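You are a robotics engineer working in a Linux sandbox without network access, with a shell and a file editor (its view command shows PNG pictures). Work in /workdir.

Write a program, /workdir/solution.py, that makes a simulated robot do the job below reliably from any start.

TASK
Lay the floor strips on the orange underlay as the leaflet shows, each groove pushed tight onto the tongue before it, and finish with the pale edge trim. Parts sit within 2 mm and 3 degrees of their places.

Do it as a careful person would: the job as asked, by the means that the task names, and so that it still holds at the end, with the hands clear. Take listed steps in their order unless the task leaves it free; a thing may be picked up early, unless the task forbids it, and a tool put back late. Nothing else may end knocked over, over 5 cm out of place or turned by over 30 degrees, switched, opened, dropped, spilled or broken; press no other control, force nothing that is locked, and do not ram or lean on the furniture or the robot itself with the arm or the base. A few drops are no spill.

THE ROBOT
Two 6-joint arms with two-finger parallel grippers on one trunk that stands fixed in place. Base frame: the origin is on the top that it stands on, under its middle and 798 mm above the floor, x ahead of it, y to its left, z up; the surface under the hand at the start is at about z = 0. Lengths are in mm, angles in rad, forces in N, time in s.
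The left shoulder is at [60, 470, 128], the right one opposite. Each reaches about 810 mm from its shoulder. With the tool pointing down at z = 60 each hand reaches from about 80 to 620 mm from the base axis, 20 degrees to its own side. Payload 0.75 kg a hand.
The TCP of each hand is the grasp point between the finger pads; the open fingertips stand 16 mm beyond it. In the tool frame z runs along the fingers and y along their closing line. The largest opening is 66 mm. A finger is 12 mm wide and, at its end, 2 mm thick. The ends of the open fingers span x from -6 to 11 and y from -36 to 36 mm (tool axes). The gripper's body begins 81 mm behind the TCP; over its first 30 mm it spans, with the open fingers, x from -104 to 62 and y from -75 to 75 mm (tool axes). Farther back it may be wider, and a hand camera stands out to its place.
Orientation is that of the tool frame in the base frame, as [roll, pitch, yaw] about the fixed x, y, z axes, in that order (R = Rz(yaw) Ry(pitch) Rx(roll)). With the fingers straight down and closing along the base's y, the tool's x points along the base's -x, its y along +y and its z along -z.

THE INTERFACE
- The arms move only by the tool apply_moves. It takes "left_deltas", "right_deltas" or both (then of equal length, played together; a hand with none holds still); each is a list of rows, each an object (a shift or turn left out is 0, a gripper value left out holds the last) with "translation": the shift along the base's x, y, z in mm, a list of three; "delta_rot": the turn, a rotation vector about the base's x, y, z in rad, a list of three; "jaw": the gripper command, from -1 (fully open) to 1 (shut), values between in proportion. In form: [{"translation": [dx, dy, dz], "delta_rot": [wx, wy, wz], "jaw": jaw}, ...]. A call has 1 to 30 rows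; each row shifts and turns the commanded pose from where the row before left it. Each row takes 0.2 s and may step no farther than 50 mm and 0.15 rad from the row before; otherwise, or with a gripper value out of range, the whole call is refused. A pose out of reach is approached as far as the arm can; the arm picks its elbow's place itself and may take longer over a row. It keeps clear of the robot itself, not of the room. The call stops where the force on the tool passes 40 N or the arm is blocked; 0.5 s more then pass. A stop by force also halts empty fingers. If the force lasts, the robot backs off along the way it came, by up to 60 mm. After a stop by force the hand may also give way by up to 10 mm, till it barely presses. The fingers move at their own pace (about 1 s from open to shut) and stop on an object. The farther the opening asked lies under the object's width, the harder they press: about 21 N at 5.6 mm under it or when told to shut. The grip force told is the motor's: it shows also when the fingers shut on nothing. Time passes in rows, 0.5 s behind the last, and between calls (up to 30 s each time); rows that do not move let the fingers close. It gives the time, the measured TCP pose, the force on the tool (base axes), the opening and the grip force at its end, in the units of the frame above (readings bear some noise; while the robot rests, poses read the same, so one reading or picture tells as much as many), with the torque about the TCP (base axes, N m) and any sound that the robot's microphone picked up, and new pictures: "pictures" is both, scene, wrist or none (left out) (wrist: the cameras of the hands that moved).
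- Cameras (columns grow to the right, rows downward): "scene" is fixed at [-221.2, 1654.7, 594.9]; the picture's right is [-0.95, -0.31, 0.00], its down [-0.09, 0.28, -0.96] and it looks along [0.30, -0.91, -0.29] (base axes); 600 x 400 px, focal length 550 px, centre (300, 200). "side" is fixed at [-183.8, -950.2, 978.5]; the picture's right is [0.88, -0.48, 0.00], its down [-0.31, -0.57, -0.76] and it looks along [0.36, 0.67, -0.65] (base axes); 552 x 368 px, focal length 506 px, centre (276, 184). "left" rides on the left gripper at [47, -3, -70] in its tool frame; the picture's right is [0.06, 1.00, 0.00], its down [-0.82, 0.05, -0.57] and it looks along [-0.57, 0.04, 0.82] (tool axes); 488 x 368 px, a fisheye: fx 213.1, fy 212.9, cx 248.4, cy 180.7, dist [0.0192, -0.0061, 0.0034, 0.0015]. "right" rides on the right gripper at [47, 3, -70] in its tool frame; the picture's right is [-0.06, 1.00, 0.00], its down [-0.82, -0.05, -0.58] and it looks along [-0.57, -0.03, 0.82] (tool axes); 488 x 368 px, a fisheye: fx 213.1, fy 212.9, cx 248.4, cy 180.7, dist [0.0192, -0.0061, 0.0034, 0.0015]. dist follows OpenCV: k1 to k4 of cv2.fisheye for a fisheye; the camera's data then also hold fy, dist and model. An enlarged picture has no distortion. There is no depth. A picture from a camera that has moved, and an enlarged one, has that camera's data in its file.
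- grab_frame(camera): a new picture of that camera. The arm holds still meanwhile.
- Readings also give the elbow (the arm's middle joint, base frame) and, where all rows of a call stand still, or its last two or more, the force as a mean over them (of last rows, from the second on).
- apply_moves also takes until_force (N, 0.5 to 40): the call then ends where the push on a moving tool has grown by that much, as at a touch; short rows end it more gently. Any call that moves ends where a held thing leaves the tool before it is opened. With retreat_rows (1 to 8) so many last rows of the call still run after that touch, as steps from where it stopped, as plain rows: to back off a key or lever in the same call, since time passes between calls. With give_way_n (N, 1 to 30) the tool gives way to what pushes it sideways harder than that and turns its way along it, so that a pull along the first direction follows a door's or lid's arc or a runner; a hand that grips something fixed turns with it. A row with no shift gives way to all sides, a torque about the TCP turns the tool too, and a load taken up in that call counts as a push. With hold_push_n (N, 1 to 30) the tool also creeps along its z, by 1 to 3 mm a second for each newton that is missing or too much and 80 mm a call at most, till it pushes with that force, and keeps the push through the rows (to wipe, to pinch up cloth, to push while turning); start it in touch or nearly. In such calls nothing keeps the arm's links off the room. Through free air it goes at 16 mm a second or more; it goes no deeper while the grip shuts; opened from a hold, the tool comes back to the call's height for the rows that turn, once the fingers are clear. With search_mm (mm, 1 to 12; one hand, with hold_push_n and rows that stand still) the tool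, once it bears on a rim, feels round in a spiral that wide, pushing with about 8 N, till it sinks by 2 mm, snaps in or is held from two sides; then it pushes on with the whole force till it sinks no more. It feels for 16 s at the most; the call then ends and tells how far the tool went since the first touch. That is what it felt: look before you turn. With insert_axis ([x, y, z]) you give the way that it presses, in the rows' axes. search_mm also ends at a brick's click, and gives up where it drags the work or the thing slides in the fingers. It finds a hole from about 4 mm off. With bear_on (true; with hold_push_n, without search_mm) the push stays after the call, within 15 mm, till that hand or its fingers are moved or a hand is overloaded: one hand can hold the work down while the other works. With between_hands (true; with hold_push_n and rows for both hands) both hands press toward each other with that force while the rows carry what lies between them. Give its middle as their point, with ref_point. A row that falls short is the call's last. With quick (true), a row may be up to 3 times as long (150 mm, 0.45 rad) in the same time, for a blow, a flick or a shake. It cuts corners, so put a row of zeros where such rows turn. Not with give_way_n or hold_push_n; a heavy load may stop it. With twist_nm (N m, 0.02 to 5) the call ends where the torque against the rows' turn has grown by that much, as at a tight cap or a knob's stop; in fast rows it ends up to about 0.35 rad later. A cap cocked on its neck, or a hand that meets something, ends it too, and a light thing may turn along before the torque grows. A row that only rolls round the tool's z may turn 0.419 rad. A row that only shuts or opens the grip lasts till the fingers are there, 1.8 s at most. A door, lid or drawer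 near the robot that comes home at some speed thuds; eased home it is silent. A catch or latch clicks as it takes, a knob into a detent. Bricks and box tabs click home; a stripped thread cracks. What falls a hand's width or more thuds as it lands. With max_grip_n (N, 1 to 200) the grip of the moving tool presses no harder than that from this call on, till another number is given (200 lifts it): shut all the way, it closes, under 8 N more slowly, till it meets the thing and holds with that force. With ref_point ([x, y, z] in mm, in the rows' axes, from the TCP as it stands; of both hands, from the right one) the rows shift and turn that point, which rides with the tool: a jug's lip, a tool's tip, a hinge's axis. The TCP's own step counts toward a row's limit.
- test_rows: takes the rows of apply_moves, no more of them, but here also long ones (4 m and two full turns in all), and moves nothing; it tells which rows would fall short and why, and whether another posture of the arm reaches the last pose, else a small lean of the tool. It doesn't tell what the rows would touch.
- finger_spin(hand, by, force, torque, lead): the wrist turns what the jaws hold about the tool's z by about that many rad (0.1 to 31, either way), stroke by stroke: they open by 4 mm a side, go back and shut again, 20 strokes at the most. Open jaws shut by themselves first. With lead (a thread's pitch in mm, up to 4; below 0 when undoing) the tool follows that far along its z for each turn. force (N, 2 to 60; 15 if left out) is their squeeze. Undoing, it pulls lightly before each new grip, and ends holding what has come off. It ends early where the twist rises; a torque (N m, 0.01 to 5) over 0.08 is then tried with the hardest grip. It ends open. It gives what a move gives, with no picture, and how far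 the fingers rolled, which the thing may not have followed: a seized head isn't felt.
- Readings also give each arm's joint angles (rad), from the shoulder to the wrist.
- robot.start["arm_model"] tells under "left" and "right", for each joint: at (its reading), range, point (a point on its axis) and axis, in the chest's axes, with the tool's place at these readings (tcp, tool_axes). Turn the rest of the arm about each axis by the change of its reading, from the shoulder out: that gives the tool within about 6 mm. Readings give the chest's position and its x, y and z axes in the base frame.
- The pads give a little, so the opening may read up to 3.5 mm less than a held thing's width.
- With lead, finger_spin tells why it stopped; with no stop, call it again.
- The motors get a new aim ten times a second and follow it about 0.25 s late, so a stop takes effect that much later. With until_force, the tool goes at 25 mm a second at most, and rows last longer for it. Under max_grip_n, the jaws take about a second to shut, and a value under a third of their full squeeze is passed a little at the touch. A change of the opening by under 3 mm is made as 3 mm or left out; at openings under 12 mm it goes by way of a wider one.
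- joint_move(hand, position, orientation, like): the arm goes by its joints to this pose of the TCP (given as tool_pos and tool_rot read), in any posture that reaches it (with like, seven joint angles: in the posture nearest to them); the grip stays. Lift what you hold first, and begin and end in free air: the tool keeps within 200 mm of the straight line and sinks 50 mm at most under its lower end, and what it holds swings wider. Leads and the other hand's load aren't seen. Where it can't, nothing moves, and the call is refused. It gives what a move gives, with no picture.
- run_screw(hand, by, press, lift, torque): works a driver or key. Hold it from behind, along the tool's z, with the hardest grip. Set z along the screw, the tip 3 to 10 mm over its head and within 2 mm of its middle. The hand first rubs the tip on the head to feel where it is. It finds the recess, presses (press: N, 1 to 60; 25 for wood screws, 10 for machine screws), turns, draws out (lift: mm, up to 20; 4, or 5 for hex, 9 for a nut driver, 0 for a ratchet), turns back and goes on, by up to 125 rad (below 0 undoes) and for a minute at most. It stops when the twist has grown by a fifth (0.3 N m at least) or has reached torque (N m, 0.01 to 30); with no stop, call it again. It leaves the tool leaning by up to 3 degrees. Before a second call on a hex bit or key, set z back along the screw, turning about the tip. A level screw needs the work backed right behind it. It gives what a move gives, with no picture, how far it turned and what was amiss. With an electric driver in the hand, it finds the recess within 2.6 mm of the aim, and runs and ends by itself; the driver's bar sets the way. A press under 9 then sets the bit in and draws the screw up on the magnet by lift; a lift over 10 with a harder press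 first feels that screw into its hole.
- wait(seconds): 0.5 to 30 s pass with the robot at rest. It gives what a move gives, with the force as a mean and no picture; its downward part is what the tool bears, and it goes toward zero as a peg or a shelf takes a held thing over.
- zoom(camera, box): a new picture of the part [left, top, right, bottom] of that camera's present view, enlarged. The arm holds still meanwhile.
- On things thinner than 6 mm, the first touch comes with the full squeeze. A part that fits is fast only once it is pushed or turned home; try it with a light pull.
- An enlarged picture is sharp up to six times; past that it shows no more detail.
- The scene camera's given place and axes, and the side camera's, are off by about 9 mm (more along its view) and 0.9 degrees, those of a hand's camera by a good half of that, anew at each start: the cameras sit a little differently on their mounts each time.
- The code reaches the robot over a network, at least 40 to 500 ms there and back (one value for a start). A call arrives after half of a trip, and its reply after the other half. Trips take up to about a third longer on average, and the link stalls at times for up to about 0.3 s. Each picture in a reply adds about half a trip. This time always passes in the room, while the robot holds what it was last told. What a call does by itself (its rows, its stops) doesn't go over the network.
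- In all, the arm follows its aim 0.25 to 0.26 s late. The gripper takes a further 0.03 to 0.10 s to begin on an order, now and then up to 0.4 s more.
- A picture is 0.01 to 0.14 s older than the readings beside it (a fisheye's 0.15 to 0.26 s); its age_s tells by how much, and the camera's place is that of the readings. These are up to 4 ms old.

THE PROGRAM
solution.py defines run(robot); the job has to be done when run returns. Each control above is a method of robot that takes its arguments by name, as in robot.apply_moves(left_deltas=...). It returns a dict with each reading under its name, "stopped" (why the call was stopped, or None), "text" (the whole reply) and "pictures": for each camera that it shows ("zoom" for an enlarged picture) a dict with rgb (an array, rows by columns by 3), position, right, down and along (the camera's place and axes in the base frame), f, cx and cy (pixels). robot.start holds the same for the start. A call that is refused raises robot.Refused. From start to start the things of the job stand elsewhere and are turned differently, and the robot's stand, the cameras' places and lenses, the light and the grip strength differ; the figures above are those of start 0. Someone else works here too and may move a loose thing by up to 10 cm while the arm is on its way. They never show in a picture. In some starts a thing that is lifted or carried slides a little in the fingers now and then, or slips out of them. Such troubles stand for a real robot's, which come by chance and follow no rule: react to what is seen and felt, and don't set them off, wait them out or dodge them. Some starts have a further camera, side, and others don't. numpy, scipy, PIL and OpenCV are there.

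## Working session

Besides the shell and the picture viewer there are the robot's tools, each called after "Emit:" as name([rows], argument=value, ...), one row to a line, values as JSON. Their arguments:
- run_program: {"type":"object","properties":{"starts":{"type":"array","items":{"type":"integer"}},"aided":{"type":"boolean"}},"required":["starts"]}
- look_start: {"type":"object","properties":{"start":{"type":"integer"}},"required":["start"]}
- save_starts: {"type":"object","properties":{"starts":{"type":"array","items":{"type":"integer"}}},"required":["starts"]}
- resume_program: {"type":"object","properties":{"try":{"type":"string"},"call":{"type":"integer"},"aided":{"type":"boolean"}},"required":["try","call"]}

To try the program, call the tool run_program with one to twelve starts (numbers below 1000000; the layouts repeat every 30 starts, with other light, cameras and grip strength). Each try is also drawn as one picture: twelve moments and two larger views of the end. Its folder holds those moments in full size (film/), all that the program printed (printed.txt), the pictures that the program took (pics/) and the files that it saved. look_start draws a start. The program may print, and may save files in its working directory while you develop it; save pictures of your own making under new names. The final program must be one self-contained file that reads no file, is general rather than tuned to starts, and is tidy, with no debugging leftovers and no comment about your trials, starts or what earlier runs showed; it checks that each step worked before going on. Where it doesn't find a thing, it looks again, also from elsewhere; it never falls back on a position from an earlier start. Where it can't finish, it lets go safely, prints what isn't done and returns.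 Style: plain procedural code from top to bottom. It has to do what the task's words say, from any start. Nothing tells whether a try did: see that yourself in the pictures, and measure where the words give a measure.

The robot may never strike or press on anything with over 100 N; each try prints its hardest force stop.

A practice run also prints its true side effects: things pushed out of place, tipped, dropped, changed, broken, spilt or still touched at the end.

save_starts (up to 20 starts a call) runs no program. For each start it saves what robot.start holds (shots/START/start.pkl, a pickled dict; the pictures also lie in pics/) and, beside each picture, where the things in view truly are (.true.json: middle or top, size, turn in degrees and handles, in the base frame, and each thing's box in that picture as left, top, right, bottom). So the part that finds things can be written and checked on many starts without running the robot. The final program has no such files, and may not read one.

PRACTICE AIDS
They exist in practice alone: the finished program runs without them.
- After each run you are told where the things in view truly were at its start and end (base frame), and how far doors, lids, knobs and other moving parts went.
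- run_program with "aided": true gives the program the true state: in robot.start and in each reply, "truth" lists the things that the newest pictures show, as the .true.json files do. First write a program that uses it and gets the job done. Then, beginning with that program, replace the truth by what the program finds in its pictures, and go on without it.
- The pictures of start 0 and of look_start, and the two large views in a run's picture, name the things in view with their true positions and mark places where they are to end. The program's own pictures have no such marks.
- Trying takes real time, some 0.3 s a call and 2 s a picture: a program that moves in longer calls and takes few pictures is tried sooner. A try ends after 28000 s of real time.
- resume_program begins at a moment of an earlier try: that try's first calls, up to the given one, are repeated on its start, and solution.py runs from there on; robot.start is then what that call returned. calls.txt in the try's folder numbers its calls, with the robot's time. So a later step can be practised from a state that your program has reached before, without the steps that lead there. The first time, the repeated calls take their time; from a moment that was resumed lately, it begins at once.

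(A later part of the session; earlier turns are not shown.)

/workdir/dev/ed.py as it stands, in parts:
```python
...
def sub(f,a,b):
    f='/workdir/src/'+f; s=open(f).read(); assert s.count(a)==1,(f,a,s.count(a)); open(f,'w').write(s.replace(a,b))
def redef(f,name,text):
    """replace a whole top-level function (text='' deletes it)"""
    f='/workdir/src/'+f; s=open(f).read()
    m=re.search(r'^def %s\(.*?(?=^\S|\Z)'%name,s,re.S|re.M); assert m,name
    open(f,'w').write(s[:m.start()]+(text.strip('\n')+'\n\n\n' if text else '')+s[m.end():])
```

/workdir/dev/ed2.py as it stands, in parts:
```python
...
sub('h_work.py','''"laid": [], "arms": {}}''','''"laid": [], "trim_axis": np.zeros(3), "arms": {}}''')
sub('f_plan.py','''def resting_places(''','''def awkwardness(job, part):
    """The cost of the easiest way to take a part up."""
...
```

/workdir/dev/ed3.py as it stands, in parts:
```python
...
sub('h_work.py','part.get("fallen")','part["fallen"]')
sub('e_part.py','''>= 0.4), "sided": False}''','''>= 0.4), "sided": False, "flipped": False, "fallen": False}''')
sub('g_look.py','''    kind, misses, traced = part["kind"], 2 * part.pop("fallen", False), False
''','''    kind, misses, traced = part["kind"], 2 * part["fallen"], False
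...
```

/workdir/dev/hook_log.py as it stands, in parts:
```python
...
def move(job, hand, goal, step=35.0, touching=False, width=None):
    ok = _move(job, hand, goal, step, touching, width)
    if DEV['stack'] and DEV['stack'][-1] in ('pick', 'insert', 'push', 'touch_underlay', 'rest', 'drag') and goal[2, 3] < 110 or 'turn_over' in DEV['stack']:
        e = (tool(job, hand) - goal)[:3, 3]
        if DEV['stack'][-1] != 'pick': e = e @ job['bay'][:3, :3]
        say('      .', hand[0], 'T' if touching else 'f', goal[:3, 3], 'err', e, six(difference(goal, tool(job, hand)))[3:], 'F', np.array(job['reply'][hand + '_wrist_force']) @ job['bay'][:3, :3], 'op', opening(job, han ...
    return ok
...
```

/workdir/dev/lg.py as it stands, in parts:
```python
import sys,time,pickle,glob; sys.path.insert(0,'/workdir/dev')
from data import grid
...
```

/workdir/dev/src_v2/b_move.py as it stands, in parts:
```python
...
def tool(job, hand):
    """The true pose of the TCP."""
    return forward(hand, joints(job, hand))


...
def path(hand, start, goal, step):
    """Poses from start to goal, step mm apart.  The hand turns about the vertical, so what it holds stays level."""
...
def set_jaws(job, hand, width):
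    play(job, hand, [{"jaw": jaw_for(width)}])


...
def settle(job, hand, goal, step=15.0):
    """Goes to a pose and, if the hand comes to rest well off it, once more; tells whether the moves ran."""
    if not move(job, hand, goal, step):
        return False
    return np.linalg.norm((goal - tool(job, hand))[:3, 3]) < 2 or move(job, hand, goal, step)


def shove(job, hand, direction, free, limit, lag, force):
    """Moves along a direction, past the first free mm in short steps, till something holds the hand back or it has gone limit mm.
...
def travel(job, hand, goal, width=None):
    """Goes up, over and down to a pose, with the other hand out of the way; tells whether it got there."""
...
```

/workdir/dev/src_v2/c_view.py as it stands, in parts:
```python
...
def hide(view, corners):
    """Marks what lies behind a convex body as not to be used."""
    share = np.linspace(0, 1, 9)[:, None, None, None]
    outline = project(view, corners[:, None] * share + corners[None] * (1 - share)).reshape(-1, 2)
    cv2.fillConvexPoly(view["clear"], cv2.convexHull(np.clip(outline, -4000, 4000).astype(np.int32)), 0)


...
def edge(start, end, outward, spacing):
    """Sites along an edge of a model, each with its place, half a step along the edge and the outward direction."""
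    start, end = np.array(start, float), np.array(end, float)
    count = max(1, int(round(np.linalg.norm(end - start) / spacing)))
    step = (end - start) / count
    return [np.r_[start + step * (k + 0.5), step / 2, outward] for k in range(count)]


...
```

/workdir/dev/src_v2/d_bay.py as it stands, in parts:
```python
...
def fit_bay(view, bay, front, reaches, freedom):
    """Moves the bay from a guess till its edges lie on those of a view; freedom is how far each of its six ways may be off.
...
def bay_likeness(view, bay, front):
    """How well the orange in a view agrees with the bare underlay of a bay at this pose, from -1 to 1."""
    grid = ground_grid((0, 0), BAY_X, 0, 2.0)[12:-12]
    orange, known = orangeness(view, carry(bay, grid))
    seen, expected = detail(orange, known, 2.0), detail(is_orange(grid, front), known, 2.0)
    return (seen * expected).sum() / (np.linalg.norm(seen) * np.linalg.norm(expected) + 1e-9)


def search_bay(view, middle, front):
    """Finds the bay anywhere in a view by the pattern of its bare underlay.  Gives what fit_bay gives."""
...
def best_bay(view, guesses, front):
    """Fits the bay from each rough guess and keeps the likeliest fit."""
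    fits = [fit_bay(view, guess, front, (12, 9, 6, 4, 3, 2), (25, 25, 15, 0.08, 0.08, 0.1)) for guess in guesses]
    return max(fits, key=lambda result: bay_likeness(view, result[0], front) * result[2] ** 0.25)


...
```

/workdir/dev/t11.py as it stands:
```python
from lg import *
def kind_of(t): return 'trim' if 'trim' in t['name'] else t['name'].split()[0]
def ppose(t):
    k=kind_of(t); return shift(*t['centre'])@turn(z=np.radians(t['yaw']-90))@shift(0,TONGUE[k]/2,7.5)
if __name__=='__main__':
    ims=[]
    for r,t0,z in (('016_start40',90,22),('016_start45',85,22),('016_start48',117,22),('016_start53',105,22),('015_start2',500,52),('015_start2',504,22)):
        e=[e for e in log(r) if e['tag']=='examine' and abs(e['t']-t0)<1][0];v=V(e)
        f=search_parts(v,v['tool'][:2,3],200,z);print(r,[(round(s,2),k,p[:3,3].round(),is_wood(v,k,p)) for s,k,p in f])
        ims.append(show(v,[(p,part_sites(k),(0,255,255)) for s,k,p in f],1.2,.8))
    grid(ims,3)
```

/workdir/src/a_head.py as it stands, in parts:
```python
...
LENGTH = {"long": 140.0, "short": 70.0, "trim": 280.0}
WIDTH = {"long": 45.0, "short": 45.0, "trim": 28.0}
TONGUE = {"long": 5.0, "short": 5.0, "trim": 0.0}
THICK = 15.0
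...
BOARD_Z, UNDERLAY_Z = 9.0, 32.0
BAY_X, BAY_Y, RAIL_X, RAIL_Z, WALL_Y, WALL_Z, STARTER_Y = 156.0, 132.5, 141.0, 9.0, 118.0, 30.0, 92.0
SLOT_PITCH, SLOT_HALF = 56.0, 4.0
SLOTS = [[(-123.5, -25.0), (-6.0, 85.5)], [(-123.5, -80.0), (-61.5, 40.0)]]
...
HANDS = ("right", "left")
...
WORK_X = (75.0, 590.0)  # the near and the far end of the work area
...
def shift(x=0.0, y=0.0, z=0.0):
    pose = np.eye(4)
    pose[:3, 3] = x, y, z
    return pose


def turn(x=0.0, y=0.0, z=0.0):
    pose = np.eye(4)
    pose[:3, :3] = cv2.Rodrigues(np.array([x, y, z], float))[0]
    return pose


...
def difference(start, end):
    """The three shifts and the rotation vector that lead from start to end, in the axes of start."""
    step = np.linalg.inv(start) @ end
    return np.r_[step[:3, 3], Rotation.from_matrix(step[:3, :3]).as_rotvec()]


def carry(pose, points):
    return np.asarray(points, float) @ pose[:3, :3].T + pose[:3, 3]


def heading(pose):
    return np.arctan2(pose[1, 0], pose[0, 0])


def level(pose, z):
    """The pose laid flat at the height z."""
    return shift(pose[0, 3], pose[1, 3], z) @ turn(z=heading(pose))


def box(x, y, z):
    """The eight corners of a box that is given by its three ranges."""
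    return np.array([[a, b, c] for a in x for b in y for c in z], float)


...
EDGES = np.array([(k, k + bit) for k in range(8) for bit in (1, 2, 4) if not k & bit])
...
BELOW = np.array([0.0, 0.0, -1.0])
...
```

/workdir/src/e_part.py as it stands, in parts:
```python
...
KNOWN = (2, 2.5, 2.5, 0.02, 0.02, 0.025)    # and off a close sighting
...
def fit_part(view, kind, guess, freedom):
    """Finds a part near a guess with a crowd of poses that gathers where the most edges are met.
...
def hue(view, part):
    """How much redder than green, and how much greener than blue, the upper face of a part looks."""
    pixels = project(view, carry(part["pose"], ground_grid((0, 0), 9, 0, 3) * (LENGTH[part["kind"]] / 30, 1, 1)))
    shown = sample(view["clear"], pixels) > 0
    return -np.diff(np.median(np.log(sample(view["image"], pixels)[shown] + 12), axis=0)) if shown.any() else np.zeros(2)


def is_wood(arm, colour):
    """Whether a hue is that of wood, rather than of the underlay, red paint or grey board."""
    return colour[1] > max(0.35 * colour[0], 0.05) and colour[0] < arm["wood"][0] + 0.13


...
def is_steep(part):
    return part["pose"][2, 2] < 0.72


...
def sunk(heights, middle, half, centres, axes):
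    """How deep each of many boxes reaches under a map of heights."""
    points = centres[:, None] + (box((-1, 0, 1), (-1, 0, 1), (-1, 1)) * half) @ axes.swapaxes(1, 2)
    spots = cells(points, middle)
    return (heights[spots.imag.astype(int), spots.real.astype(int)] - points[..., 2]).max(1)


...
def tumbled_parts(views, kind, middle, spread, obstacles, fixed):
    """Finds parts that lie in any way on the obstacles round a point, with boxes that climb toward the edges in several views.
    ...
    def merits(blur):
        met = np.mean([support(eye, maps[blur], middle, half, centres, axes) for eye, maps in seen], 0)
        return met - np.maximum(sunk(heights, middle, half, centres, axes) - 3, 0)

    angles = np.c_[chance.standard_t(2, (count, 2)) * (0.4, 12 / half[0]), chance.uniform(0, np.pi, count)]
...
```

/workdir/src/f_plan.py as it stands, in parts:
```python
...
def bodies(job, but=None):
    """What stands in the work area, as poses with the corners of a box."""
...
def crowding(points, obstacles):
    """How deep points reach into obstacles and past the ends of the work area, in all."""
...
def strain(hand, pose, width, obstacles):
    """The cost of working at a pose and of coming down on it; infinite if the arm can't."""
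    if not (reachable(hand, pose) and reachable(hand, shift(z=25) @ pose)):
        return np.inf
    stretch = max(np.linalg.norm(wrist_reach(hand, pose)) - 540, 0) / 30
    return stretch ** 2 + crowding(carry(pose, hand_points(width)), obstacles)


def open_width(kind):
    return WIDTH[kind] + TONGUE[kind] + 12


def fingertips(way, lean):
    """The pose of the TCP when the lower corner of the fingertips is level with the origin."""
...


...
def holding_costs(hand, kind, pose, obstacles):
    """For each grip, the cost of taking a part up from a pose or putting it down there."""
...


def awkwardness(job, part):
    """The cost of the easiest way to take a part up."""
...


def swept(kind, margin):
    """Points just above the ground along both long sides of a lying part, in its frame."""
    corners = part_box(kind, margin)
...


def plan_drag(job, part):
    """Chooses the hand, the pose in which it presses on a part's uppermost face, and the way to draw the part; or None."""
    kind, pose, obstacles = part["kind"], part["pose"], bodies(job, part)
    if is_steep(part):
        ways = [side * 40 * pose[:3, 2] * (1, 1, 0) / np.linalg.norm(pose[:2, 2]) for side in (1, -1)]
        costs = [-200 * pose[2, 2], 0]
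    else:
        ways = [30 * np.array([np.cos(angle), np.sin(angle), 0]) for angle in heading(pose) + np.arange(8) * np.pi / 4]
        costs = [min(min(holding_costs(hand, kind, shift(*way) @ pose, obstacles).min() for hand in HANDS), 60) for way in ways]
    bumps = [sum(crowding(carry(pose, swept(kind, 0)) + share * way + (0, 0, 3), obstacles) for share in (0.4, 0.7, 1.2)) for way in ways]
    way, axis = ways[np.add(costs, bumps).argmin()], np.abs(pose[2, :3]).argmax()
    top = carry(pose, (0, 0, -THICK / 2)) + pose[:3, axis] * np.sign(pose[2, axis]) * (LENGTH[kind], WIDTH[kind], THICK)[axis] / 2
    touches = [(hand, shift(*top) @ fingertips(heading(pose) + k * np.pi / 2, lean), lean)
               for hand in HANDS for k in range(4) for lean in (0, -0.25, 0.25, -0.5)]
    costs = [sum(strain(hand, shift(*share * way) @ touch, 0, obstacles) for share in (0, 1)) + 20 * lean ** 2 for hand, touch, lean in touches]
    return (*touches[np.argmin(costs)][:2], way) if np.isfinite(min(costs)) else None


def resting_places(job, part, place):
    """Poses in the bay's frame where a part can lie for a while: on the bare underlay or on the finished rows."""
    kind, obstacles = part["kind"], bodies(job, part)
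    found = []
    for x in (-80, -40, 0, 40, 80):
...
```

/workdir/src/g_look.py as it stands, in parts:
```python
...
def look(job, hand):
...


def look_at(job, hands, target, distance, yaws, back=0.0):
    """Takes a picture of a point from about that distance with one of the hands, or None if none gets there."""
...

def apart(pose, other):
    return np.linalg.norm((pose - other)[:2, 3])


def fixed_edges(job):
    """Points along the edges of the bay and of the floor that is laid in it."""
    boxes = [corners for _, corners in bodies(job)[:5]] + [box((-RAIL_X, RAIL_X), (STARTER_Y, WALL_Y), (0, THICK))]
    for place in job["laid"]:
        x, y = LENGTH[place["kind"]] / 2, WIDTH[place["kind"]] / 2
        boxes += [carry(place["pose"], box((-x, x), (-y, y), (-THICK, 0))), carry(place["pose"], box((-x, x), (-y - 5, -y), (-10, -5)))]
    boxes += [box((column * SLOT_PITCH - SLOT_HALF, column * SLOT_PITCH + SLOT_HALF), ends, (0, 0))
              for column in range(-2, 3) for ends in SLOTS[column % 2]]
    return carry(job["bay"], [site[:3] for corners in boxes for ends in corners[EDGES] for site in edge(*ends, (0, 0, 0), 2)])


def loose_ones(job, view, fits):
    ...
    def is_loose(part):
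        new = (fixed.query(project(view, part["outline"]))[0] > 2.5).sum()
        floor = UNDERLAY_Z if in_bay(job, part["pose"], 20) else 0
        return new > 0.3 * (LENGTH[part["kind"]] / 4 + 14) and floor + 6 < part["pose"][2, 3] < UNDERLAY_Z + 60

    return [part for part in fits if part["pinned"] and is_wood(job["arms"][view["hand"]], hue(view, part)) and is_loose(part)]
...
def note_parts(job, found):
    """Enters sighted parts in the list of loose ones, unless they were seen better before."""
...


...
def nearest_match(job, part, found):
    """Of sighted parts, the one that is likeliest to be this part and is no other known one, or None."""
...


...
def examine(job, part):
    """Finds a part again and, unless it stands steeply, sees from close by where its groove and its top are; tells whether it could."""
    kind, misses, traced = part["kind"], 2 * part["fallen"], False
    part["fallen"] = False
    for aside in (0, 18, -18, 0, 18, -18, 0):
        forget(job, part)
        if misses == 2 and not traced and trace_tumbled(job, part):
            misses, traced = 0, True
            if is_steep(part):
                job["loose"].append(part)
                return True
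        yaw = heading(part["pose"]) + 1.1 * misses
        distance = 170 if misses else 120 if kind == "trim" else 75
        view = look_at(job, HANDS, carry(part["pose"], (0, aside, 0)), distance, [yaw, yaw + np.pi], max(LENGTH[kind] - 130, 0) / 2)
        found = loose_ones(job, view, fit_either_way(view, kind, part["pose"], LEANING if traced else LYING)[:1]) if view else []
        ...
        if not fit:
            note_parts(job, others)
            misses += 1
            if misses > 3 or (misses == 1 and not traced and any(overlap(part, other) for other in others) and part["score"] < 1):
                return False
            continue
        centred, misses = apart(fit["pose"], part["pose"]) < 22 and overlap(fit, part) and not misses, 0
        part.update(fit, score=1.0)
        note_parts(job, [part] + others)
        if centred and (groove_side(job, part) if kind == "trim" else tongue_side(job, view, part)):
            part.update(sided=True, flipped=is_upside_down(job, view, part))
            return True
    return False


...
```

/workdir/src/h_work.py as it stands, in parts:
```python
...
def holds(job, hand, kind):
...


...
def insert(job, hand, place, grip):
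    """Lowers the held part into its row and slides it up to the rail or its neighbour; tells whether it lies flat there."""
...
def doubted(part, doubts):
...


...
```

```bash
cd /workdir && cat src/h_work.py
```

```text
# ---------------------------------------------------------------- handling a part

def holds(job, hand, kind):
    return WIDTH[kind] - 8 < opening(job, hand) < WIDTH[kind] + TONGUE[kind] + 4


def pick(job, hand, part, grip):
    """Takes a part up.  Gives the pose of the TCP in the part's frame, or None if the hand is empty."""
    kind = part["kind"]
    if not travel(job, hand, part["pose"] @ shift(z=THICK + 12) @ grip, open_width(kind)):
        return None
    fit = fit_part(look(job, hand), kind, part["pose"], np.multiply(KNOWN, (0.3 if kind == "trim" else 1, 1, 1, 1, 1, 1)))
    if not fit["pinned"] or np.abs(difference(part["pose"], fit["pose"])[:3]).max() > 9:
        return None

    def miss():
        return difference(fit["pose"], tool(job, hand) @ np.linalg.inv(grip))

    if abs(miss()[1]) > 2.5:
        settle(job, hand, fit["pose"] @ shift(z=THICK + 6) @ grip)
    if not move(job, hand, fit["pose"] @ shift(z=7) @ grip, 8) or miss()[2] > 11:
        return None
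    shove(job, hand, -fit["pose"][:3, 2], 3, 9, 3, 5)
    if miss()[2] > 6:
        return None
    set_jaws(job, hand, 0)
    if not holds(job, hand, kind):
        set_jaws(job, hand, open_width(kind))
        return None
    x, _, z, _, pitch, _ = miss()
    return shift(x, 0, z) @ turn(y=pitch) @ grip


def drag(job, part):
    """Presses the shut fingers on a part and draws it toward free ground; one that stands steeply falls over."""
    route = plan_drag(job, part)
    if route:
        hand, touch, way = route
        if travel(job, hand, shift(z=22) @ touch, 0) and shove(job, hand, BELOW, 12, 34, 6, 6):
            move(job, hand, shift(*way) @ job["arms"][hand]["goal"], 5, touching=True)
            part["pose"] = shift(*way) @ part["pose"]
    part.update(sided=False, fallen=True)


def turn_over(job, hand, part, grip):
    """Passes a part that is held upside down to the other hand, which comes from the opposite side.

    Gives the hand that should now hold it, and its grip.
    """
    kind, other = part["kind"], HANDS[hand == HANDS[0]]
    upright = {each: shift(330, 150 * SIDE[each], 175) @ DOWN for each in HANDS}
    offering = shift(330, 0, 175) @ turn(x=-SIDE[hand] * np.pi / 2) @ DOWN @ turn(y=grip[2, 0] / 2)
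    if not (travel(job, hand, upright[hand]) and move(job, hand, offering)):
        return hand, grip
    pose = tool(job, hand) @ np.linalg.inv(grip) @ shift(z=-THICK) @ turn(y=np.pi)
    x = carry(grip, (0, 0, FINGER_TIP))[0]
    taking = max((shift(np.copysign(33, x) - x, -TONGUE[kind] / 2, 1 - THICK) @ fingertips(way, 0) for way in (0, np.pi)),
                 key=lambda taking: (pose @ taking)[:3, 0] @ DOWN[:3, 0])
    job["arms"][other]["parked"] = False
    if move(job, other, upright[other], width=66) and move(job, other, pose @ shift(z=THICK + 28) @ taking) and holds(job, hand, kind):
        fit = fit_part(look(job, other), kind, pose, (2 if kind == "trim" else 5, 5, 5, 0.04, 0.04, 0.04))
        if fit["pinned"] and settle(job, other, fit["pose"] @ shift(z=THICK + 8) @ taking) and move(job, other, fit["pose"] @ taking, 8):
            set_jaws(job, other, 0)
    if holds(job, other, kind):
        hand, other, grip, part["flipped"] = other, hand, taking, False
    set_jaws(job, other, 66)
    move(job, other, tool(job, other) @ shift(z=-60))
    move(job, other, upright[other])
    park(job, other)
    move(job, hand, upright[hand])
    return hand, grip


def hover(job, hand, place, grip, target):
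    """Carries the part to above a pose in the bay, and looks how it sits in the fingers and where the bay is.

    Gives the grip as it now is, or None if the part is gone.
    """
    kind = place["kind"]
    for _ in range(2):
        arrived = travel(job, hand, raised(job["bay"] @ target @ grip))
        if not holds(job, hand, kind):
            return None
        if arrived:
            break
    view, fits = look(job, hand), []
    for roll, pitch in [(0, pitch) for pitch in (0, -0.15, 0.15, -0.3, 0.3, -0.45, 0.45)] + [(-0.28, 0), (0.28, 0)]:
        pivot = view["tool"] @ shift(z=8) @ turn(roll, pitch) @ shift(z=-8)
        fits.append(fit_part(view, kind, pivot @ np.linalg.inv(grip), (3, 1, 2.5, 0.04 if roll else 0.015, 0.04, 0.015)))
        fits[-1]["merit"] -= 2.5 * (pitch != 0) + 4 * (roll != 0)
    fit = max(fits, key=lambda fit: fit["merit"])
    hide(view, carry(fit["pose"], part_box(kind, 2)))
    follow_bay(job, view, place)
    return np.linalg.inv(fit["pose"]) @ view["tool"] if fit["pinned"] else grip


def release(job, hand, kind):
    """Lets go of a part and lifts the hand off it."""
    set_jaws(job, hand, open_width(kind) - 4)
    move(job, hand, shift(z=30) @ tool(job, hand), 12)


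def rest(job, hand, place, grip, spot):
    """Puts the held part down on a resting place.  Gives the pose in which it was left, or None if it fell."""
    grip = hover(job, hand, place, grip, spot)
    if grip is None:
        return None
    goal = job["bay"] @ spot @ grip
    if move(job, hand, shift(z=12) @ goal, 15):
        move(job, hand, shift(z=-1.5) @ goal, 5, touching=True)
    if not holds(job, hand, place["kind"]):
        return None
    pose = level(tool(job, hand) @ np.linalg.inv(grip), UNDERLAY_Z + spot[2, 3])
    release(job, hand, place["kind"])
    return pose


def insert(job, hand, place, grip):
    """Lowers the held part into its row and slides it up to the rail or its neighbour; tells whether it lies flat there."""
    home, goal = job["bay"] @ place["pose"], job["bay"] @ entry(place) @ grip
    if abs(grip[2, 1]) > 0.12 or strain(hand, goal, open_width(place["kind"]) - 5, bodies(job)) > 25:
        return False
    if not (settle(job, hand, shift(z=18) @ goal) and move(job, hand, goal, 6) and tool(job, hand)[2, 3] < goal[2, 3] + 4):
        return False
    if not (holds(job, hand, place["kind"]) and shove(job, hand, -home[:3, 0], 4, 18, 3.2, 6)):
        return False
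    pressed = difference(home, job["arms"][hand]["goal"] @ np.linalg.inv(grip))[0]
    for ease, depth in ((1, 2.5), (2.5, 7), (3, 12)):
        move(job, hand, home @ shift(pressed + ease, -SET_BACK, -depth) @ grip, 4, touching=True)
        x, _, z, _, _, _ = difference(home, tool(job, hand) @ np.linalg.inv(grip))
        if z < 3 or job["reply"][hand + "_wrist_force"][2] > 12:
            break
    return holds(job, hand, place["kind"]) and z < 4 and abs(x) < 8


def bring(job, hand, part, place, grip, spot):
    """Takes the held part to its row or, if told so or if it won't go in, to a resting place, and lets go of it.

    Updates the part's pose; tells whether it was left in its row.
    """
    kind, tries = part["kind"], 3 * (spot is None)
    if part["flipped"]:
        (hand, grip), tries, part["sided"] = turn_over(job, hand, part, grip), 0, False
    for _ in range(tries):
        seen = hover(job, hand, place, grip, entry(place))
        if seen is None:
            break
        grip = seen
        if insert(job, hand, place, grip):
            release(job, hand, kind)
            part.update(pose=job["bay"] @ place["pose"] @ shift(-1, -SET_BACK), sided=False)
            return True
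    if spot is None:
        spot = min(resting_places(job, part, place), key=lambda spot: strain(hand, job["bay"] @ spot @ grip, open_width(kind), bodies(job)))
    pose = rest(job, hand, place, grip, spot) if holds(job, hand, kind) else None
    if pose is None:
        if opening(job, hand) > THICK - 6 and travel(job, hand, job["bay"] @ spot @ shift(z=50) @ grip):
            shove(job, hand, BELOW, 6, 52, 3, 5)
            release(job, hand, kind)
        pose = tool(job, hand) @ np.linalg.inv(grip)
        pose = level(pose, (UNDERLAY_Z if in_bay(job, pose) else BOARD_Z) + THICK)
        part.update(sided=False, fallen=True)
    part["pose"] = pose
    if kind == "trim":
        job["trim_axis"] = pose[:3, 0] * (-1 if part["flipped"] else 1)
    return False


def lies_in_row(job, place, part):
    """Whether a part lies flat before its place, ready to be pushed home."""
    x, y, z, roll, pitch, yaw = difference(job["bay"] @ place["pose"], part["pose"])
    flat = z + abs(pitch) * LENGTH[part["kind"]] / 2 < 8 and abs(roll) < 0.12
    return flat and abs(x) < 5 and -SET_BACK - 12 < y < 4 and abs(yaw) < 0.12 and not part["flipped"]


def look_back(job, hand, part):
    """Looks how a part that was just let go has come to lie; tells whether it was seen."""
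    move(job, hand, raised(tool(job, hand)), width=66)
    fit = fit_part(look(job, hand), part["kind"], part["pose"], (2.5, 3, 2, 0.015, 0.03, 0.04))
    part["pose"] = fit["pose"]
    return fit["pinned"]


def push(job, place, x, gap, firmness):
    """Pushes with the shut fingers on the front of a part, x from its middle, that lies about gap before its place."""
    x = np.clip(x, 14 - LENGTH[place["kind"]] / 2, LENGTH[place["kind"]] / 2 - 14)
    _, hand, touch = pusher(job, working_hand(job), place, x)
    start = job["bay"] @ place["pose"] @ shift(y=-gap - 8) @ touch
    if travel(job, hand, shift(z=22) @ start, 0) and settle(job, hand, start, 8):
        shove(job, hand, job["bay"][:3, 1], gap + 4, gap + 14, 8 * firmness, 5 * firmness)
        move(job, hand, shift(*-6 * job["bay"][:3, 1]) @ tool(job, hand))


def push_home(job, place, part):
    """Pushes a part's groove onto the tongue before it, harder each time and where it gapes most, till the seam is tight.

    Gives the gap that is left, or None if the part is no longer seen in its row.
    """
    gap, x = -difference(job["bay"] @ place["pose"], part["pose"])[1], 0.0
    for firmness in (1, 1.3, 1.7, 2):
        push(job, place, 0.6 * x, gap, firmness)
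        seen = seam_gap(job, place, part)
        if not seen:
            return None
        gap, x = seen
        if gap < TIGHT:
            break
    return gap


def tighten(job):
    """Checks every seam of the finished floor, and pushes on the trim where one has opened.  Gives the rows that still gape."""
    trim = job["laid"][-1]
    rows = {place["row"]: dict(trim, pose=shift(y=place["front"] + TONGUE["long"] - WIDTH["trim"] / 2, z=THICK)) for place in job["laid"]}
    for firmness in (1.3, 2, None):
        gaps = {row: widest_gap(job, place) for row, place in rows.items()}
        gaps = {row: seen for row, seen in gaps.items() if not seen or seen[0] >= TIGHT}
        rows = {row: rows[row] for row in gaps}
        for seen in filter(None, gaps.values()) if firmness else ():
            push(job, trim, 0.8 * seen[1], 0.0, firmness)
    return list(rows)


def doubted(part, doubts):
    return sum(apart(part["pose"], pose) < 20 for pose in doubts)


def next_part(job, kind, doubts):
    """The loose part of a kind to take next, or None.  One that fell or lies in the bay goes first, and one that gave trouble last."""
    def cost(part):
        urgent = part["fallen"] or in_bay(job, part["pose"], -30)
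        return min(awkwardness(job, part), 40) + 25 * doubted(part, doubts) - 20 * part["score"] - 100 * urgent

    return min((part for part in job["loose"] if part["kind"] == kind and doubted(part, doubts) < 5), key=cost, default=None)


def lay(job, place):
    """Fetches a part of the right kind and lays it in a place; tells whether it did."""
    doubts = []
    for _ in range(25):
        part = next_part(job, place["kind"], doubts)
        if part is None:
            doubts = doubts[::2]
            survey(job, min(HANDS, key=lambda hand: job["arms"][hand]["surveys"]))
            continue
        if not (part["sided"] or examine(job, part)):
            doubts.append(part["pose"])
            continue
        if not lies_in_row(job, place, part):
            trouble = doubted(part, doubts)
            if is_steep(part) or (trouble < 3 and awkwardness(job, part) > 16 - 9 * trouble):
                doubts.append(part["pose"])
                drag(job, part)
                continue
            route = plan(job, part, place)
            grip = pick(job, route[0], part, route[1]) if route else None
            if grip is None:
                doubts.append(part["pose"])
                part["sided"] = False
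                continue
            hand, _, spot = route
            forget(job, part)
            if not (bring(job, hand, part, place, grip, spot) and look_back(job, hand, part) and lies_in_row(job, place, part)):
                job["loose"].append(part)
                continue
        forget(job, part)
        gap = push_home(job, place, part)
        if gap is not None and gap < 3:
            return True
        part["sided"] = False
        job["loose"].append(part)
    return False


def run(robot):
    job = {"robot": robot, "reply": robot.start, "bay": None, "loose": [], "laid": [], "trim_axis": np.zeros(3), "arms": {}}
    for hand in HANDS:
        job["arms"][hand] = {"hand": hand, "offsets": np.zeros(6), "mount_error": np.eye(4), "lead": np.zeros((2, 6)),
                             "command": read_pose(robot.start, hand), "goal": read_pose(robot.start, hand), "known": False,
                             "parked": False, "surveys": 0, "wood": np.array([0.43, 0.43])}
    if measure_bay(job):
        for hand in HANDS[::-1]:
            survey(job, hand)
        for place in places():
            if not lay(job, place):
                break
            job["laid"].append(place)
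        else:
            for row in tighten(job):
                print(f"Not done: the seam behind row {row} was not seen to be tight.")
    else:
        print("Not done: the sample bay was not found.")
    for hand in HANDS:
        park(job, hand)
    for place in places()[len(job["laid"]):]:
        print(f"Not done: the {place['kind']} part of row {place['row']} is not in its place.")
```

```bash
cd /workdir && cat dev/hook_log.py dev/hook_stress.py dev/build.sh dev/ed.py dev/fin.py; ls runs
```

```text
# ======================= development only
import pickle, time, traceback
OUT = open('out.txt', 'w'); LOG = []; DEV = {'stack': []}
np.set_printoptions(precision=1, suppress=True, linewidth=200)
def say(*a): print('t%.0f' % DEV['job']['reply']['t'] if 'job' in DEV else '', *a, file=OUT, flush=True)
def six(d): return np.array(d) * [1, 1, 1, 57.3, 57.3, 57.3]
def short(x):
    if isinstance(x, np.ndarray) and x.shape == (4, 4): return '[%.1f %.1f %.1f y%.0f]' % (*x[:3, 3], np.degrees(heading(x)))
    if isinstance(x, dict): return '{%s %s%s}' % (x.get('kind', ''), short(x['pose']) if 'pose' in x else '', ' s%.2f' % x['score'] if 'score' in x else '')
    if isinstance(x, (tuple, list)): return '(' + ' '.join(short(y) for y in x[:4]) + ')'
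    if isinstance(x, float): return '%.2f' % x
    return str(x)
def pack(view):
    v = {k: x for k, x in view.items() if k not in ('image', 'clear')}
    v['picture'] = dict(view['picture'], rgb=cv2.imencode('.png', view['picture']['rgb'])[1]); v['clear'] = cv2.imencode('.png', view['clear'])[1]
    return v
def record(tag, view, **kw):
    job = DEV['job']
    LOG.append(dict(tag=tag, view=pack(view), t=job['reply']['t'], bay=job['bay'], laid=len(job['laid']), truth=DEV.get('truth'), call=DEV['calls'], fits=[],
                    loose=[dict(p) for p in job['loose']], stack=list(DEV['stack']), **kw))
    with open('log.pk', 'ab') as f:
        if len(LOG) > 1: pickle.dump(LOG.pop(0), f)
    DEV['n'] = DEV.get('n', -1) + 1
def trace(name):
    f = globals()[name]
    def g(*a, **k):
        DEV['job'] = a[0]; DEV['stack'].append(name); args = [short(x) for x in a[1:]]; t0 = time.process_time()
        r = f(*a, **k); DEV['stack'].pop()
        say(' ' * len(DEV['stack']) + name, *args, '->', short(r), '#%d v%d cpu%.0f' % (DEV['calls'], DEV.get('n', -1), time.process_time() - t0)); return r
    globals()[name] = g
for name in TRACED if 'TRACED' in globals() else 'find_bay measure_bay survey examine plan pick hover rest insert bring look_back push widest_gap tighten touch_underlay push_home lay seam_gap tongue_side groove_side trace_tumbled drag plan_drag turn_over is_upside_down'.split():
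    if name in globals(): trace(name)
_look, _enlarge, _move, _play, _fit_part, _follow_bay, _survey, _run = look, enlarge, move, play, fit_part, follow_bay, survey, run
def look(job, hand):
    v = _look(job, hand); record(DEV['stack'][-1] if DEV['stack'] else '', v, hand=hand); return v
def enlarge(job, view, points):
    v = _enlarge(job, view, points); record('zoom', v, hand=v['hand']); return v
def play(job, hand, rows):
    ok = _play(job, hand, rows)
    if not ok: say('   STOP', job['reply']['stopped'], [l for l in job['reply']['text'].split('\n') if 'reach' in l], short(tool(job, hand)), 'op', opening(job, hand))
    return ok
def move(job, hand, goal, step=35.0, touching=False, width=None):
    ok = _move(job, hand, goal, step, touching, width)
    if DEV['stack'] and DEV['stack'][-1] in ('pick', 'insert', 'push', 'touch_underlay', 'rest', 'drag') and goal[2, 3] < 110 or 'turn_over' in DEV['stack']:
        e = (tool(job, hand) - goal)[:3, 3]
        if DEV['stack'][-1] != 'pick': e = e @ job['bay'][:3, :3]
        say('      .', hand[0], 'T' if touching else 'f', goal[:3, 3], 'err', e, six(difference(goal, tool(job, hand)))[3:], 'F', np.array(job['reply'][hand + '_wrist_force']) @ job['bay'][:3, :3], 'op', opening(job, hand))
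    return ok
def fit_part(view, kind, pose, *a, **k):
    r = _fit_part(view, kind, pose, *a, **k)
    if DEV['stack'] and DEV['stack'][-1] in ('pick', 'turn_over', 'hover', 'look_back', 'seam_gap', 'tongue_side', 'groove_side'):
        say('      . fit', six(difference(pose, r['pose'])), 's%.2f m%.1f' % (r['score'], r['merit']), r['pinned']); LOG[-1]['fits'].append(dict(r, guess=pose))
    return r
def follow_bay(job, view, place):
    b = job['bay']; r = _follow_bay(job, view, place); say('      . bay', six(difference(b, job['bay']))[[0, 1, 5]], r); return r
def survey(job, hand):
    _survey(job, hand); say('   loose', *['%s%.2f(%d,%d,%d)' % (p['kind'][0], p['score'], *p['pose'][:3, 3]) for p in job['loose']])
class Spy:
    def __init__(self, robot): self.robot = robot; self.start = robot.start; self.Refused = robot.Refused; DEV['calls'] = 0
    def __getattr__(self, name):
        def call(**k):
            r = getattr(self.robot, name)(**k); DEV['calls'] += 1
            if r.get('truth') is not None and name == 'grab_frame': DEV['truth'] = r['truth']
            if r.get('sound') or 'thud' in r.get('text', ''): say('   SOUND', r.get('sound'), [l for l in r['text'].split('\n') if 'thud' in l])
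            return r
        return call
def run(robot):
    try: _run(Spy(robot))
    except Exception: say(traceback.format_exc()); print(traceback.format_exc()[-600:])
    say('END cpu', time.process_time())
    with open('log.pk', 'ab') as f:
        for e in LOG: pickle.dump(e, f)
def true_near(part):
    T = [t for t in DEV.get('truth') or [] if part['kind'] in t['name']]
    t = min(T, key=lambda t: np.linalg.norm(part['pose'][:2, 3] - t['centre'][:2]), default=None)
    return '%s y%d tilt %d' % (t['centre'], t['yaw'] - 90, t['tilt']) if t else ''
_trace_tumbled, _tumbled_parts, _examine = trace_tumbled, tumbled_parts, examine
def tumbled_parts(*a):
    r = _tumbled_parts(*a); say('   tumbled', *['%.2f(%d,%d,%d t%d)' % (p['score'], *carry(p['pose'], (0, 0, -7.5)), np.degrees(np.arccos(p['pose'][2, 2]))) for p in r[:4]]); LOG[-1]['fits'] = [dict(p, merit=p['score']) for p in r[:1]]; return r
def examine(job, part):
    fell = part['fallen']; r = _examine(job, part)
    if fell or not r or part['flipped'] or part['pose'][2, 2] < .99:
        say('   FOUND' if r else '   LOST', carry(part['pose'], (0, 0, -7.5)), 'tilt %d' % np.degrees(np.arccos(min(part['pose'][2, 2], 1))), 'flipped' * part['flipped'], 'awk %.0f' % min(awkwardness(job, part), 999), '| true', true_near(part))
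    return r


def edge_spot(job, rng):
    u, w = rng.uniform(-1, 1), rng.normal(0, 14); front = places()[len(job['laid'])]['front']
    x, y = [(150 * u, 150 + w), (150 * u, 150 + w), (150 * u, -142 + w), (165 + w, 130 * u), (-165 + w, 130 * u), (130 * u, front + w), (130 * u, front - 30 + w)][rng.integers(7)]
    return job['bay'] @ shift(x, y) @ turn(z=rng.integers(4) * np.pi / 2 + rng.normal(0, .25))
_bring = bring
def bring(job, hand, part, place, grip, spot):
    rng = DEV.setdefault('rng', np.random.default_rng(int(job['bay'][0, 3] * 1000)))
    n, kind = len(job['laid']), part['kind']
    if n in DEV.setdefault('done', set()) or rng.random() > P_EVENT: return _bring(job, hand, part, place, grip, spot)
    DEV['done'].add(n)
    if abs(carry(grip, (0, 0, FINGER_TIP))[0]) > 8 and rng.random() < P_FLIP:
        say('EVENT flip'); part['flipped'] = True
        r = _bring(job, hand, part, place, grip, None)
        if kind == 'trim': job['trim_axis'] = -job['trim_axis']
        return r
    for _ in range(2000):
        tilt = [(0, 0), (rng.uniform(.9, 1.3), 0), (-rng.uniform(.9, 1.3), 0), (0, rng.uniform(.8, 1.2)), (0, -rng.uniform(.8, 1.2))][rng.integers(5 if kind == 'short' else 3)]
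        flat = edge_spot(job, rng); goal = flat @ turn(*tilt) @ grip; goal[2, 3] = 108 if any(tilt) else CLEAR_Z
        above = raised(flat @ grip, 115); above[:2, 3] = goal[:2, 3]
        if all(reachable(hand, p) for p in [above] + path(hand, above, goal, 30)) and reachable(hand, goal) and crowding(carry(goal, hand_points(66)), bodies(job)) < 1 and 160 < flat[0, 3] < 520: break
    say('EVENT drop', kind, np.round(tilt, 1), difference(job['bay'], flat)[:2])
    travel(job, hand, above); move(job, hand, goal); set_jaws(job, hand, 66); move(job, hand, shift(z=25) @ above)
    part.update(pose=level(flat, 40), sided=False, fallen=True)
    if kind == 'trim': job['trim_axis'] = flat[:3, 0]
    return False
P_EVENT, P_FLIP = 0.75, 0.5
#!/bin/bash
cd /workdir; cat src/[a-h]_*.py "$@" > solution.py; python3 -m py_compile solution.py && wc -l solution.py; rm -rf __pycache__
import re
def sub(f,a,b):
    f='/workdir/src/'+f; s=open(f).read(); assert s.count(a)==1,(f,a,s.count(a)); open(f,'w').write(s.replace(a,b))
def redef(f,name,text):
    """replace a whole top-level function (text='' deletes it)"""
    f='/workdir/src/'+f; s=open(f).read()
    m=re.search(r'^def %s\(.*?(?=^\S|\Z)'%name,s,re.S|re.M); assert m,name
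    open(f,'w').write(s[:m.start()]+(text.strip('\n')+'\n\n\n' if text else '')+s[m.end():])
from t11 import *
def truth_parts(T):
    b=[t for t in T if 'bay' in t['name']][0]
    bay=shift(*b['centre'][:2],UNDERLAY_Z)@turn(z=np.radians(b['yaw']))
    return bay,[(kind_of(t),ppose(t),t) for t in T if 'strip' in t['name'] or 'trim' in t['name']]
if __name__=='__main__':
  for d in sorted(glob.glob('/workdir/runs/%s*'%sys.argv[1])):
    L=log(d.split('/')[-1]);T=[e['truth'] for e in L if e['truth']]
    if len(sys.argv)>2: print(T[-1][:2])
    bay,P=truth_parts(T[-1]);s=''
    for pl in places():
        ds=[six(difference(bay@pl['pose'],p)) for k,p,t in P if k==pl['kind']]
        if not ds: s+=' ?';continue
        dd=min(ds,key=lambda x:np.hypot(*x[:2]))
        s+=' (%.1f %.1f %.1f)'%(dd[0],dd[1],dd[5]) if np.hypot(*dd[:2])<20 else ' -'
    print(d[-3:],s)
002_start1
004_start0
005_start0
006_start2
007_start2
007_start3
007_start6
008_start2
008_start3
008_start6
008_start7
009_start2
010_start2
011_start2
012_start2
013_start2
014_start1
014_start15
014_start18
014_start21
014_start23
014_start27
014_start4
014_start49
014_start5
014_start7
014_start8
014_start9
015_start2
015_start4
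016_start31
016_start35
016_start37
016_start38
016_start39
016_start40
016_start42
016_start45
016_start48
016_start53
017_start104
017_start107
018_start104
019_start120
019_start121
019_start122
019_start123
019_start124
019_start125
019_start126
019_start127
019_start128
019_start129
019_start130
019_start131
020_start104
021_start151
021_start152
021_start154
021_start157
021_start159
021_start161
022_start160
022_start163
```

```bash
cd /workdir && cp -r src dev/src_v3 && cat > /tmp/e1.py <<'EOF'
import sys; sys.path.insert(0,'/workdir/dev')
from ed import *
# 1 work area
sub('g_look.py','''def apart(pose, other):''','''def in_work_area(pose):
    return WORK_X[0] - 15 < pose[0, 3] < WORK_X[1] + 20


def apart(pose, other):''')
sub('g_look.py','''and floor + 6 < part["pose"][2, 3] < UNDERLAY_Z + 60
''','''and floor + 6 < part["pose"][2, 3] < UNDERLAY_Z + 60 and in_work_area(part["pose"])
''')
# 2 trace
redef('g_look.py','fixed_edges','''
def fixed_edges(job, parts=()):
    """Points along the edges of the bay, of the floor that is laid in it and of some loose parts."""
    boxes = [corners for _, corners in bodies(job)[:5]] + [box((-RAIL_X, RAIL_X), (STARTER_Y, WALL_Y), (0, THICK))]
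    for part in job["laid"] + [dict(part, pose=np.linalg.inv(job["bay"]) @ part["pose"]) for part in parts]:
        x, y, tongue = LENGTH[part["kind"]] / 2, WIDTH[part["kind"]] / 2, TONGUE[part["kind"]]
        boxes += [carry(part["pose"], box((-x, x), (-y, y), (-THICK, 0))), carry(part["pose"], box((-x, x), (-y - tongue, -y), (-10, -5)))]
    boxes += [box((column * SLOT_PITCH - SLOT_HALF, column * SLOT_PITCH + SLOT_HALF), ends, (0, 0))
              for column in range(-2, 3) for ends in SLOTS[column % 2]]
    return carry(job["bay"], [site[:3] for corners in boxes for ends in corners[EDGES] for site in edge(*ends, (0, 0, 0), 2)])
''')
redef('g_look.py','trace_tumbled','''
def trace_tumbled(job, part, fell):
    """Looks from all round for a part that may lie in any way near its last place, and updates its pose; tells whether it was found.

    One that is known to have fallen is looked for longer, and may be partly hidden.
    """
    middle, views = part["pose"][:2, 3], []
    for spread, yaws, least in ((45, (0, 1.6), 0.47), (70, (0.8, -0.8), 0.27))[:1 + fell]:
        views += filter(None, [look_at(job, HANDS, carry(shift(*middle, 40) @ turn(z=yaw), (0, aside, 0)), 150, [yaw])
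                               for yaw in yaws for aside in (-spread - 20, spread + 20)])
        found = tumbled_parts(views, part["kind"], middle, spread, bodies(job), fixed_edges(job, job["loose"])) if views else []
        fit = nearest_match(job, part, [fit for fit in found if fit["score"] > least and in_work_area(fit["pose"])
                                        and any(is_wood(job["arms"][view["hand"]], hue(view, fit)) for view in views)])
        if fit:
            part["pose"] = fit["pose"]
            return True
    return False
''')
sub('e_part.py','''        return met - np.maximum(sunk(heights, middle, half, centres, axes) - 3, 0)
''','''        depth = sunk(heights, middle, half, centres, axes)
        return met - np.maximum(depth - 3, 0) - np.clip(0.15 * (-depth - 4), 0, 3)
''')
# 5 follow_bay
redef('g_look.py','follow_bay','''
def follow_bay(job, view, place):
    """Corrects the bay's pose by a view, also if the bay has been moved; tells whether the view shows it well enough."""
    view, front = dict(view, clear=view["clear"].copy()), place["front"]
    for pose, corners in bodies(job)[5:]:
        hide(view, carry(pose, corners))
    pose, share, _ = fit_bay(view, job["bay"], front, (5, 3, 2), (4, 4, 1, 0.006, 0.006, 0.02))
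    if share < 0.5:
        pose, share, _ = best_bay(view, [job["bay"] @ shift(x, y) for x in (0, -12, 12) for y in (0, -12, 12)], front)
        if share < 0.65 and front > -50:
            pose, share, _ = search_bay(view, job["bay"][:2, 3], front)
        if share < 0.65 or bay_likeness(view, pose, front) < 0.6:
            return False
    job["bay"] = level(pose, UNDERLAY_Z)
    return True
''')
# 6 examine
sub('g_look.py','''    kind, misses, traced = part["kind"], 2 * part["fallen"], False
    part["fallen"] = False
''','''    kind, fell, misses, traced = part["kind"], part["fallen"], 2 * part["fallen"], False
    part["fallen"] = False
''')
sub('g_look.py','''not traced and trace_tumbled(job, part):''','''not traced and trace_tumbled(job, part, fell):''')
sub('g_look.py','''        note_parts(job, [part] + others)
''','''        if traced:
            job["loose"].append(part)
        else:
            note_parts(job, [part] + others)
''')
EOF
python3 /tmp/e1.py && cat dev/d4.py | head -60
```

```text
from fin import *
import d2
from d2 import D,err,jobof
def one(i):
    x=D[i];views=[V(e) for e in x['es']];t0=time.time();job=jobof(x['es'][0])
    F=tumbled_parts(views,x['kind'],x['mid'][:2],45,bodies(job),fixed_edges(job))
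    s=''
    for p in F[:4]:
        e=err(p,x['fell']);T=[t for t in x['es'][-1]['truth'] if x['kind'] in t['name']]
        s+=' %s%.2f'%('*' if e[0]<10 else 'o' if min(err(p,t)[0] for t in T)<10 else '',p['score'])+('(%.0f %.0f %.0f)'%e if e[0]<20 else '')
    return i,F,'%d %s %s %s %d %.0fs'%(i,x['run'],x['n'],x['kind'],x['fell']['tilt'],time.time()-t0)+s
if __name__=='__main__':
    import multiprocessing as mp
    cv2.setNumThreads(0)
    R={}
    for i,F,s in mp.Pool(2).imap(one,[int(a) for a in sys.argv[1:]] or range(len(D))): print(s,flush=True);R[i]=F
    pickle.dump(R,open('d2.pkl','wb'))
```

```bash
cd /workdir && cat > /tmp/e2.py <<'EOF'
import sys; sys.path.insert(0,'/workdir/dev')
from ed import *
redef('f_plan.py','plan_drag','''
def plan_drag(job, part):
    """Chooses the hand, the pose in which it presses on a part's uppermost face, and the way to draw the part; or None."""
    kind, pose, obstacles = part["kind"], part["pose"], bodies(job, part)
    if is_steep(part):
        ways = [side * 40 * pose[:3, 2] * (1, 1, 0) / np.linalg.norm(pose[:2, 2]) for side in (1, -1)]
        costs = [-200 * pose[2, 2], 0]
    else:
        ways = [30 * np.array([np.cos(angle), np.sin(angle), 0]) for angle in heading(pose) + np.arange(8) * np.pi / 4]
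        costs = [min(min(holding_costs(hand, kind, shift(*way) @ pose, obstacles).min() for hand in HANDS), 60) for way in ways]
    axis = np.abs(pose[2, :3]).argmax()
    top = carry(pose, (0, 0, -THICK / 2)) + pose[:3, axis] * np.sign(pose[2, axis]) * (LENGTH[kind], WIDTH[kind], THICK)[axis] / 2
    touches = [(hand, shift(*top) @ fingertips(heading(pose) + k * np.pi / 2, lean), lean)
               for hand in HANDS for k in range(4) for lean in (0, -0.25, 0.25, -0.5)]
    options = []
    for way, cost in zip(ways, costs):
        bumps = sum(crowding(carry(pose, swept(kind, 0)) + share * way + (0, 0, 3), obstacles) for share in (0.4, 0.7, 1.2))
        for hand, touch, lean in touches:
            effort = max(strain(hand, shift(*share * way) @ touch, 0, obstacles) for share in (0, 0.5, 1))
            options += [(cost + 2 * bumps + 2 * effort + 20 * lean ** 2, (hand, touch, way))] * (effort < 8)
    return min(options, key=lambda option: option[0], default=(0, None))[1]
''')
redef('h_work.py','drag','''
def drag(job, part):
    """Presses the shut fingers on a part and draws it toward free ground; one that stands steeply falls over."""
    route = plan_drag(job, part)
    if route:
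        hand, touch, way = route
        if travel(job, hand, shift(z=22) @ touch, 0) and shove(job, hand, BELOW, 12, 34, 6, 6):
            start, length = tool(job, hand), np.linalg.norm(way)
            shove(job, hand, way / length, 4, length, 9, 12)
            part["pose"] = shift(*(tool(job, hand) - start)[:2, 3]) @ part["pose"]
    part.update(sided=False, fallen=True, fumbles=0)
''')
redef('h_work.py','pick','''
def pick(job, hand, part, grip):
    """Takes a part up.  Gives the pose of the TCP in the part's frame, or None if the hand is empty."""
    kind, above = part["kind"], part["pose"] @ shift(z=THICK + 12) @ grip
    if not travel(job, hand, above, open_width(kind)) or tool(job, hand)[2, 3] > above[2, 3] + 8:
        return None
    fit = fit_part(look(job, hand), kind, part["pose"], np.multiply(KNOWN, (0.3 if kind == "trim" else 1, 1, 1, 1, 1, 1)))
    if not fit["pinned"] or np.abs(difference(part["pose"], fit["pose"])[:3]).max() > 9:
        return None

    def miss():
        return difference(fit["pose"], tool(job, hand) @ np.linalg.inv(grip))

    if abs(miss()[1]) > 2.5:
        settle(job, hand, fit["pose"] @ shift(z=THICK + 6) @ grip)
    if move(job, hand, fit["pose"] @ shift(z=7) @ grip, 8) and miss()[2] < 11:
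        shove(job, hand, -fit["pose"][:3, 2], 3, 9, 3, 5)
        if miss()[2] < 6:
            set_jaws(job, hand, 0)
            if holds(job, hand, kind):
                x, _, z, _, pitch, _ = miss()
                return shift(x, 0, z) @ turn(y=pitch) @ grip
            set_jaws(job, hand, open_width(kind))
    part["fumbles"] = part.get("fumbles", 0) + 1
    return None
''')
sub('h_work.py','''            trouble = doubted(part, doubts)
            if is_steep(part) or (trouble < 3 and awkwardness(job, part) > 16 - 9 * trouble):
                doubts.append(part["pose"])
''','''            if is_steep(part) or awkwardness(job, part) > (16, 1.5, -1)[part.get("fumbles", 0)]:
                doubts.append(part["pose"])
''')
EOF
python3 /tmp/e2.py; cat dev/b1.py; cd dev; python3 b1.py 2>&1 | tail -30
```

```text
from fin import *
L=log(sys.argv[1]);last=None
for i,e in enumerate(L):
    b=[t for t in e['truth'] or [] if 'bay' in t['name']]
    if b and (b[0]['centre'],b[0]['yaw'])!=last: last=(b[0]['centre'],b[0]['yaw']);print(i,e['t'],e['stack'],last)
Traceback (most recent call last):
  File "/workdir/dev/b1.py", line 2, in <module>
    L=log(sys.argv[1]);last=None
          ~~~~~~~~^^^
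IndexError: list index out of range
```

```bash
cd /workdir/dev; cat > b2.py <<'EOF'
from fin import *
for d in sorted(glob.glob('/workdir/runs/*')):
    try: L=log(d.split('/')[-1])
    except Exception: continue
    B=[(e['t'],np.r_[b['centre'][:2],b['yaw']]) for e in L for b in (e.get('truth') or []) if 'bay' in b['name']]
    if not B: continue
    J=[(round(t2),np.round(b2-b1,1).tolist()) for (t1,b1),(t2,b2) in zip(B,B[1:]) if np.abs(b2-b1).max()>4]
    print(d.split('/')[-1],np.round(B[-1][1]-B[0][1],1),J)
EOF
python3 -W ignore b2.py
```

```text
006_start2 [0. 0. 0.] []
012_start2 [2. 1. 1.] []
013_start2 [0. 0. 0.] []
014_start1 [0. 0. 0.] []
014_start15 [0. 0. 0.] []
014_start18 [0. 0. 0.] []
014_start21 [0. 0. 0.] []
014_start23 [0. 0. 0.] []
014_start27 [0. 0. 0.] []
014_start4 [0. 0. 0.] []
014_start49 [0. 0. 0.] []
014_start5 [0. 0. 0.] []
014_start7 [0. 0. 0.] []
014_start8 [0. 0. 0.] []
014_start9 [0. 0. 0.] []
015_start2 [0. 2. 0.] []
015_start4 [-1.  1.  0.] []
016_start31 [0. 0. 0.] []
016_start35 [0. 0. 0.] []
016_start37 [0. 0. 0.] []
016_start38 [0. 0. 0.] []
016_start39 [0. 0. 0.] []
016_start40 [0. 0. 0.] []
016_start42 [0. 0. 0.] []
016_start45 [0. 0. 0.] []
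016_start48 [0. 0. 0.] []
016_start53 [0. 0. 0.] []
017_start104 [1. 2. 0.] []
017_start107 [1. 1. 0.] []
019_start120 [0. 1. 0.] []
019_start121 [1. 0. 0.] []
019_start122 [0. 1. 0.] []
019_start123 [1. 1. 0.] []
019_start124 [0. 1. 0.] []
019_start125 [0. 1. 0.] []
019_start126 [1. 1. 0.] []
019_start127 [1. 1. 0.] []
019_start128 [0. 1. 0.] []
019_start129 [ 1. -1.  1.] []
019_start130 [0. 1. 0.] []
019_start131 [ 0.  3. -1.] []
021_start151 [0. 0. 0.] []
021_start152 [1. 0. 0.] []
021_start154 [0. 1. 0.] []
021_start157 [1. 0. 0.] []
021_start159 [0. 0. 1.] []
021_start161 [0. 1. 0.] []
022_start160 [-4. 22. -6.] [(1491, [-2.0, 13.0, -4.0]), (2658, [-1.0, 5.0, -2.0])]
022_start163 [1. 1. 0.] []
```

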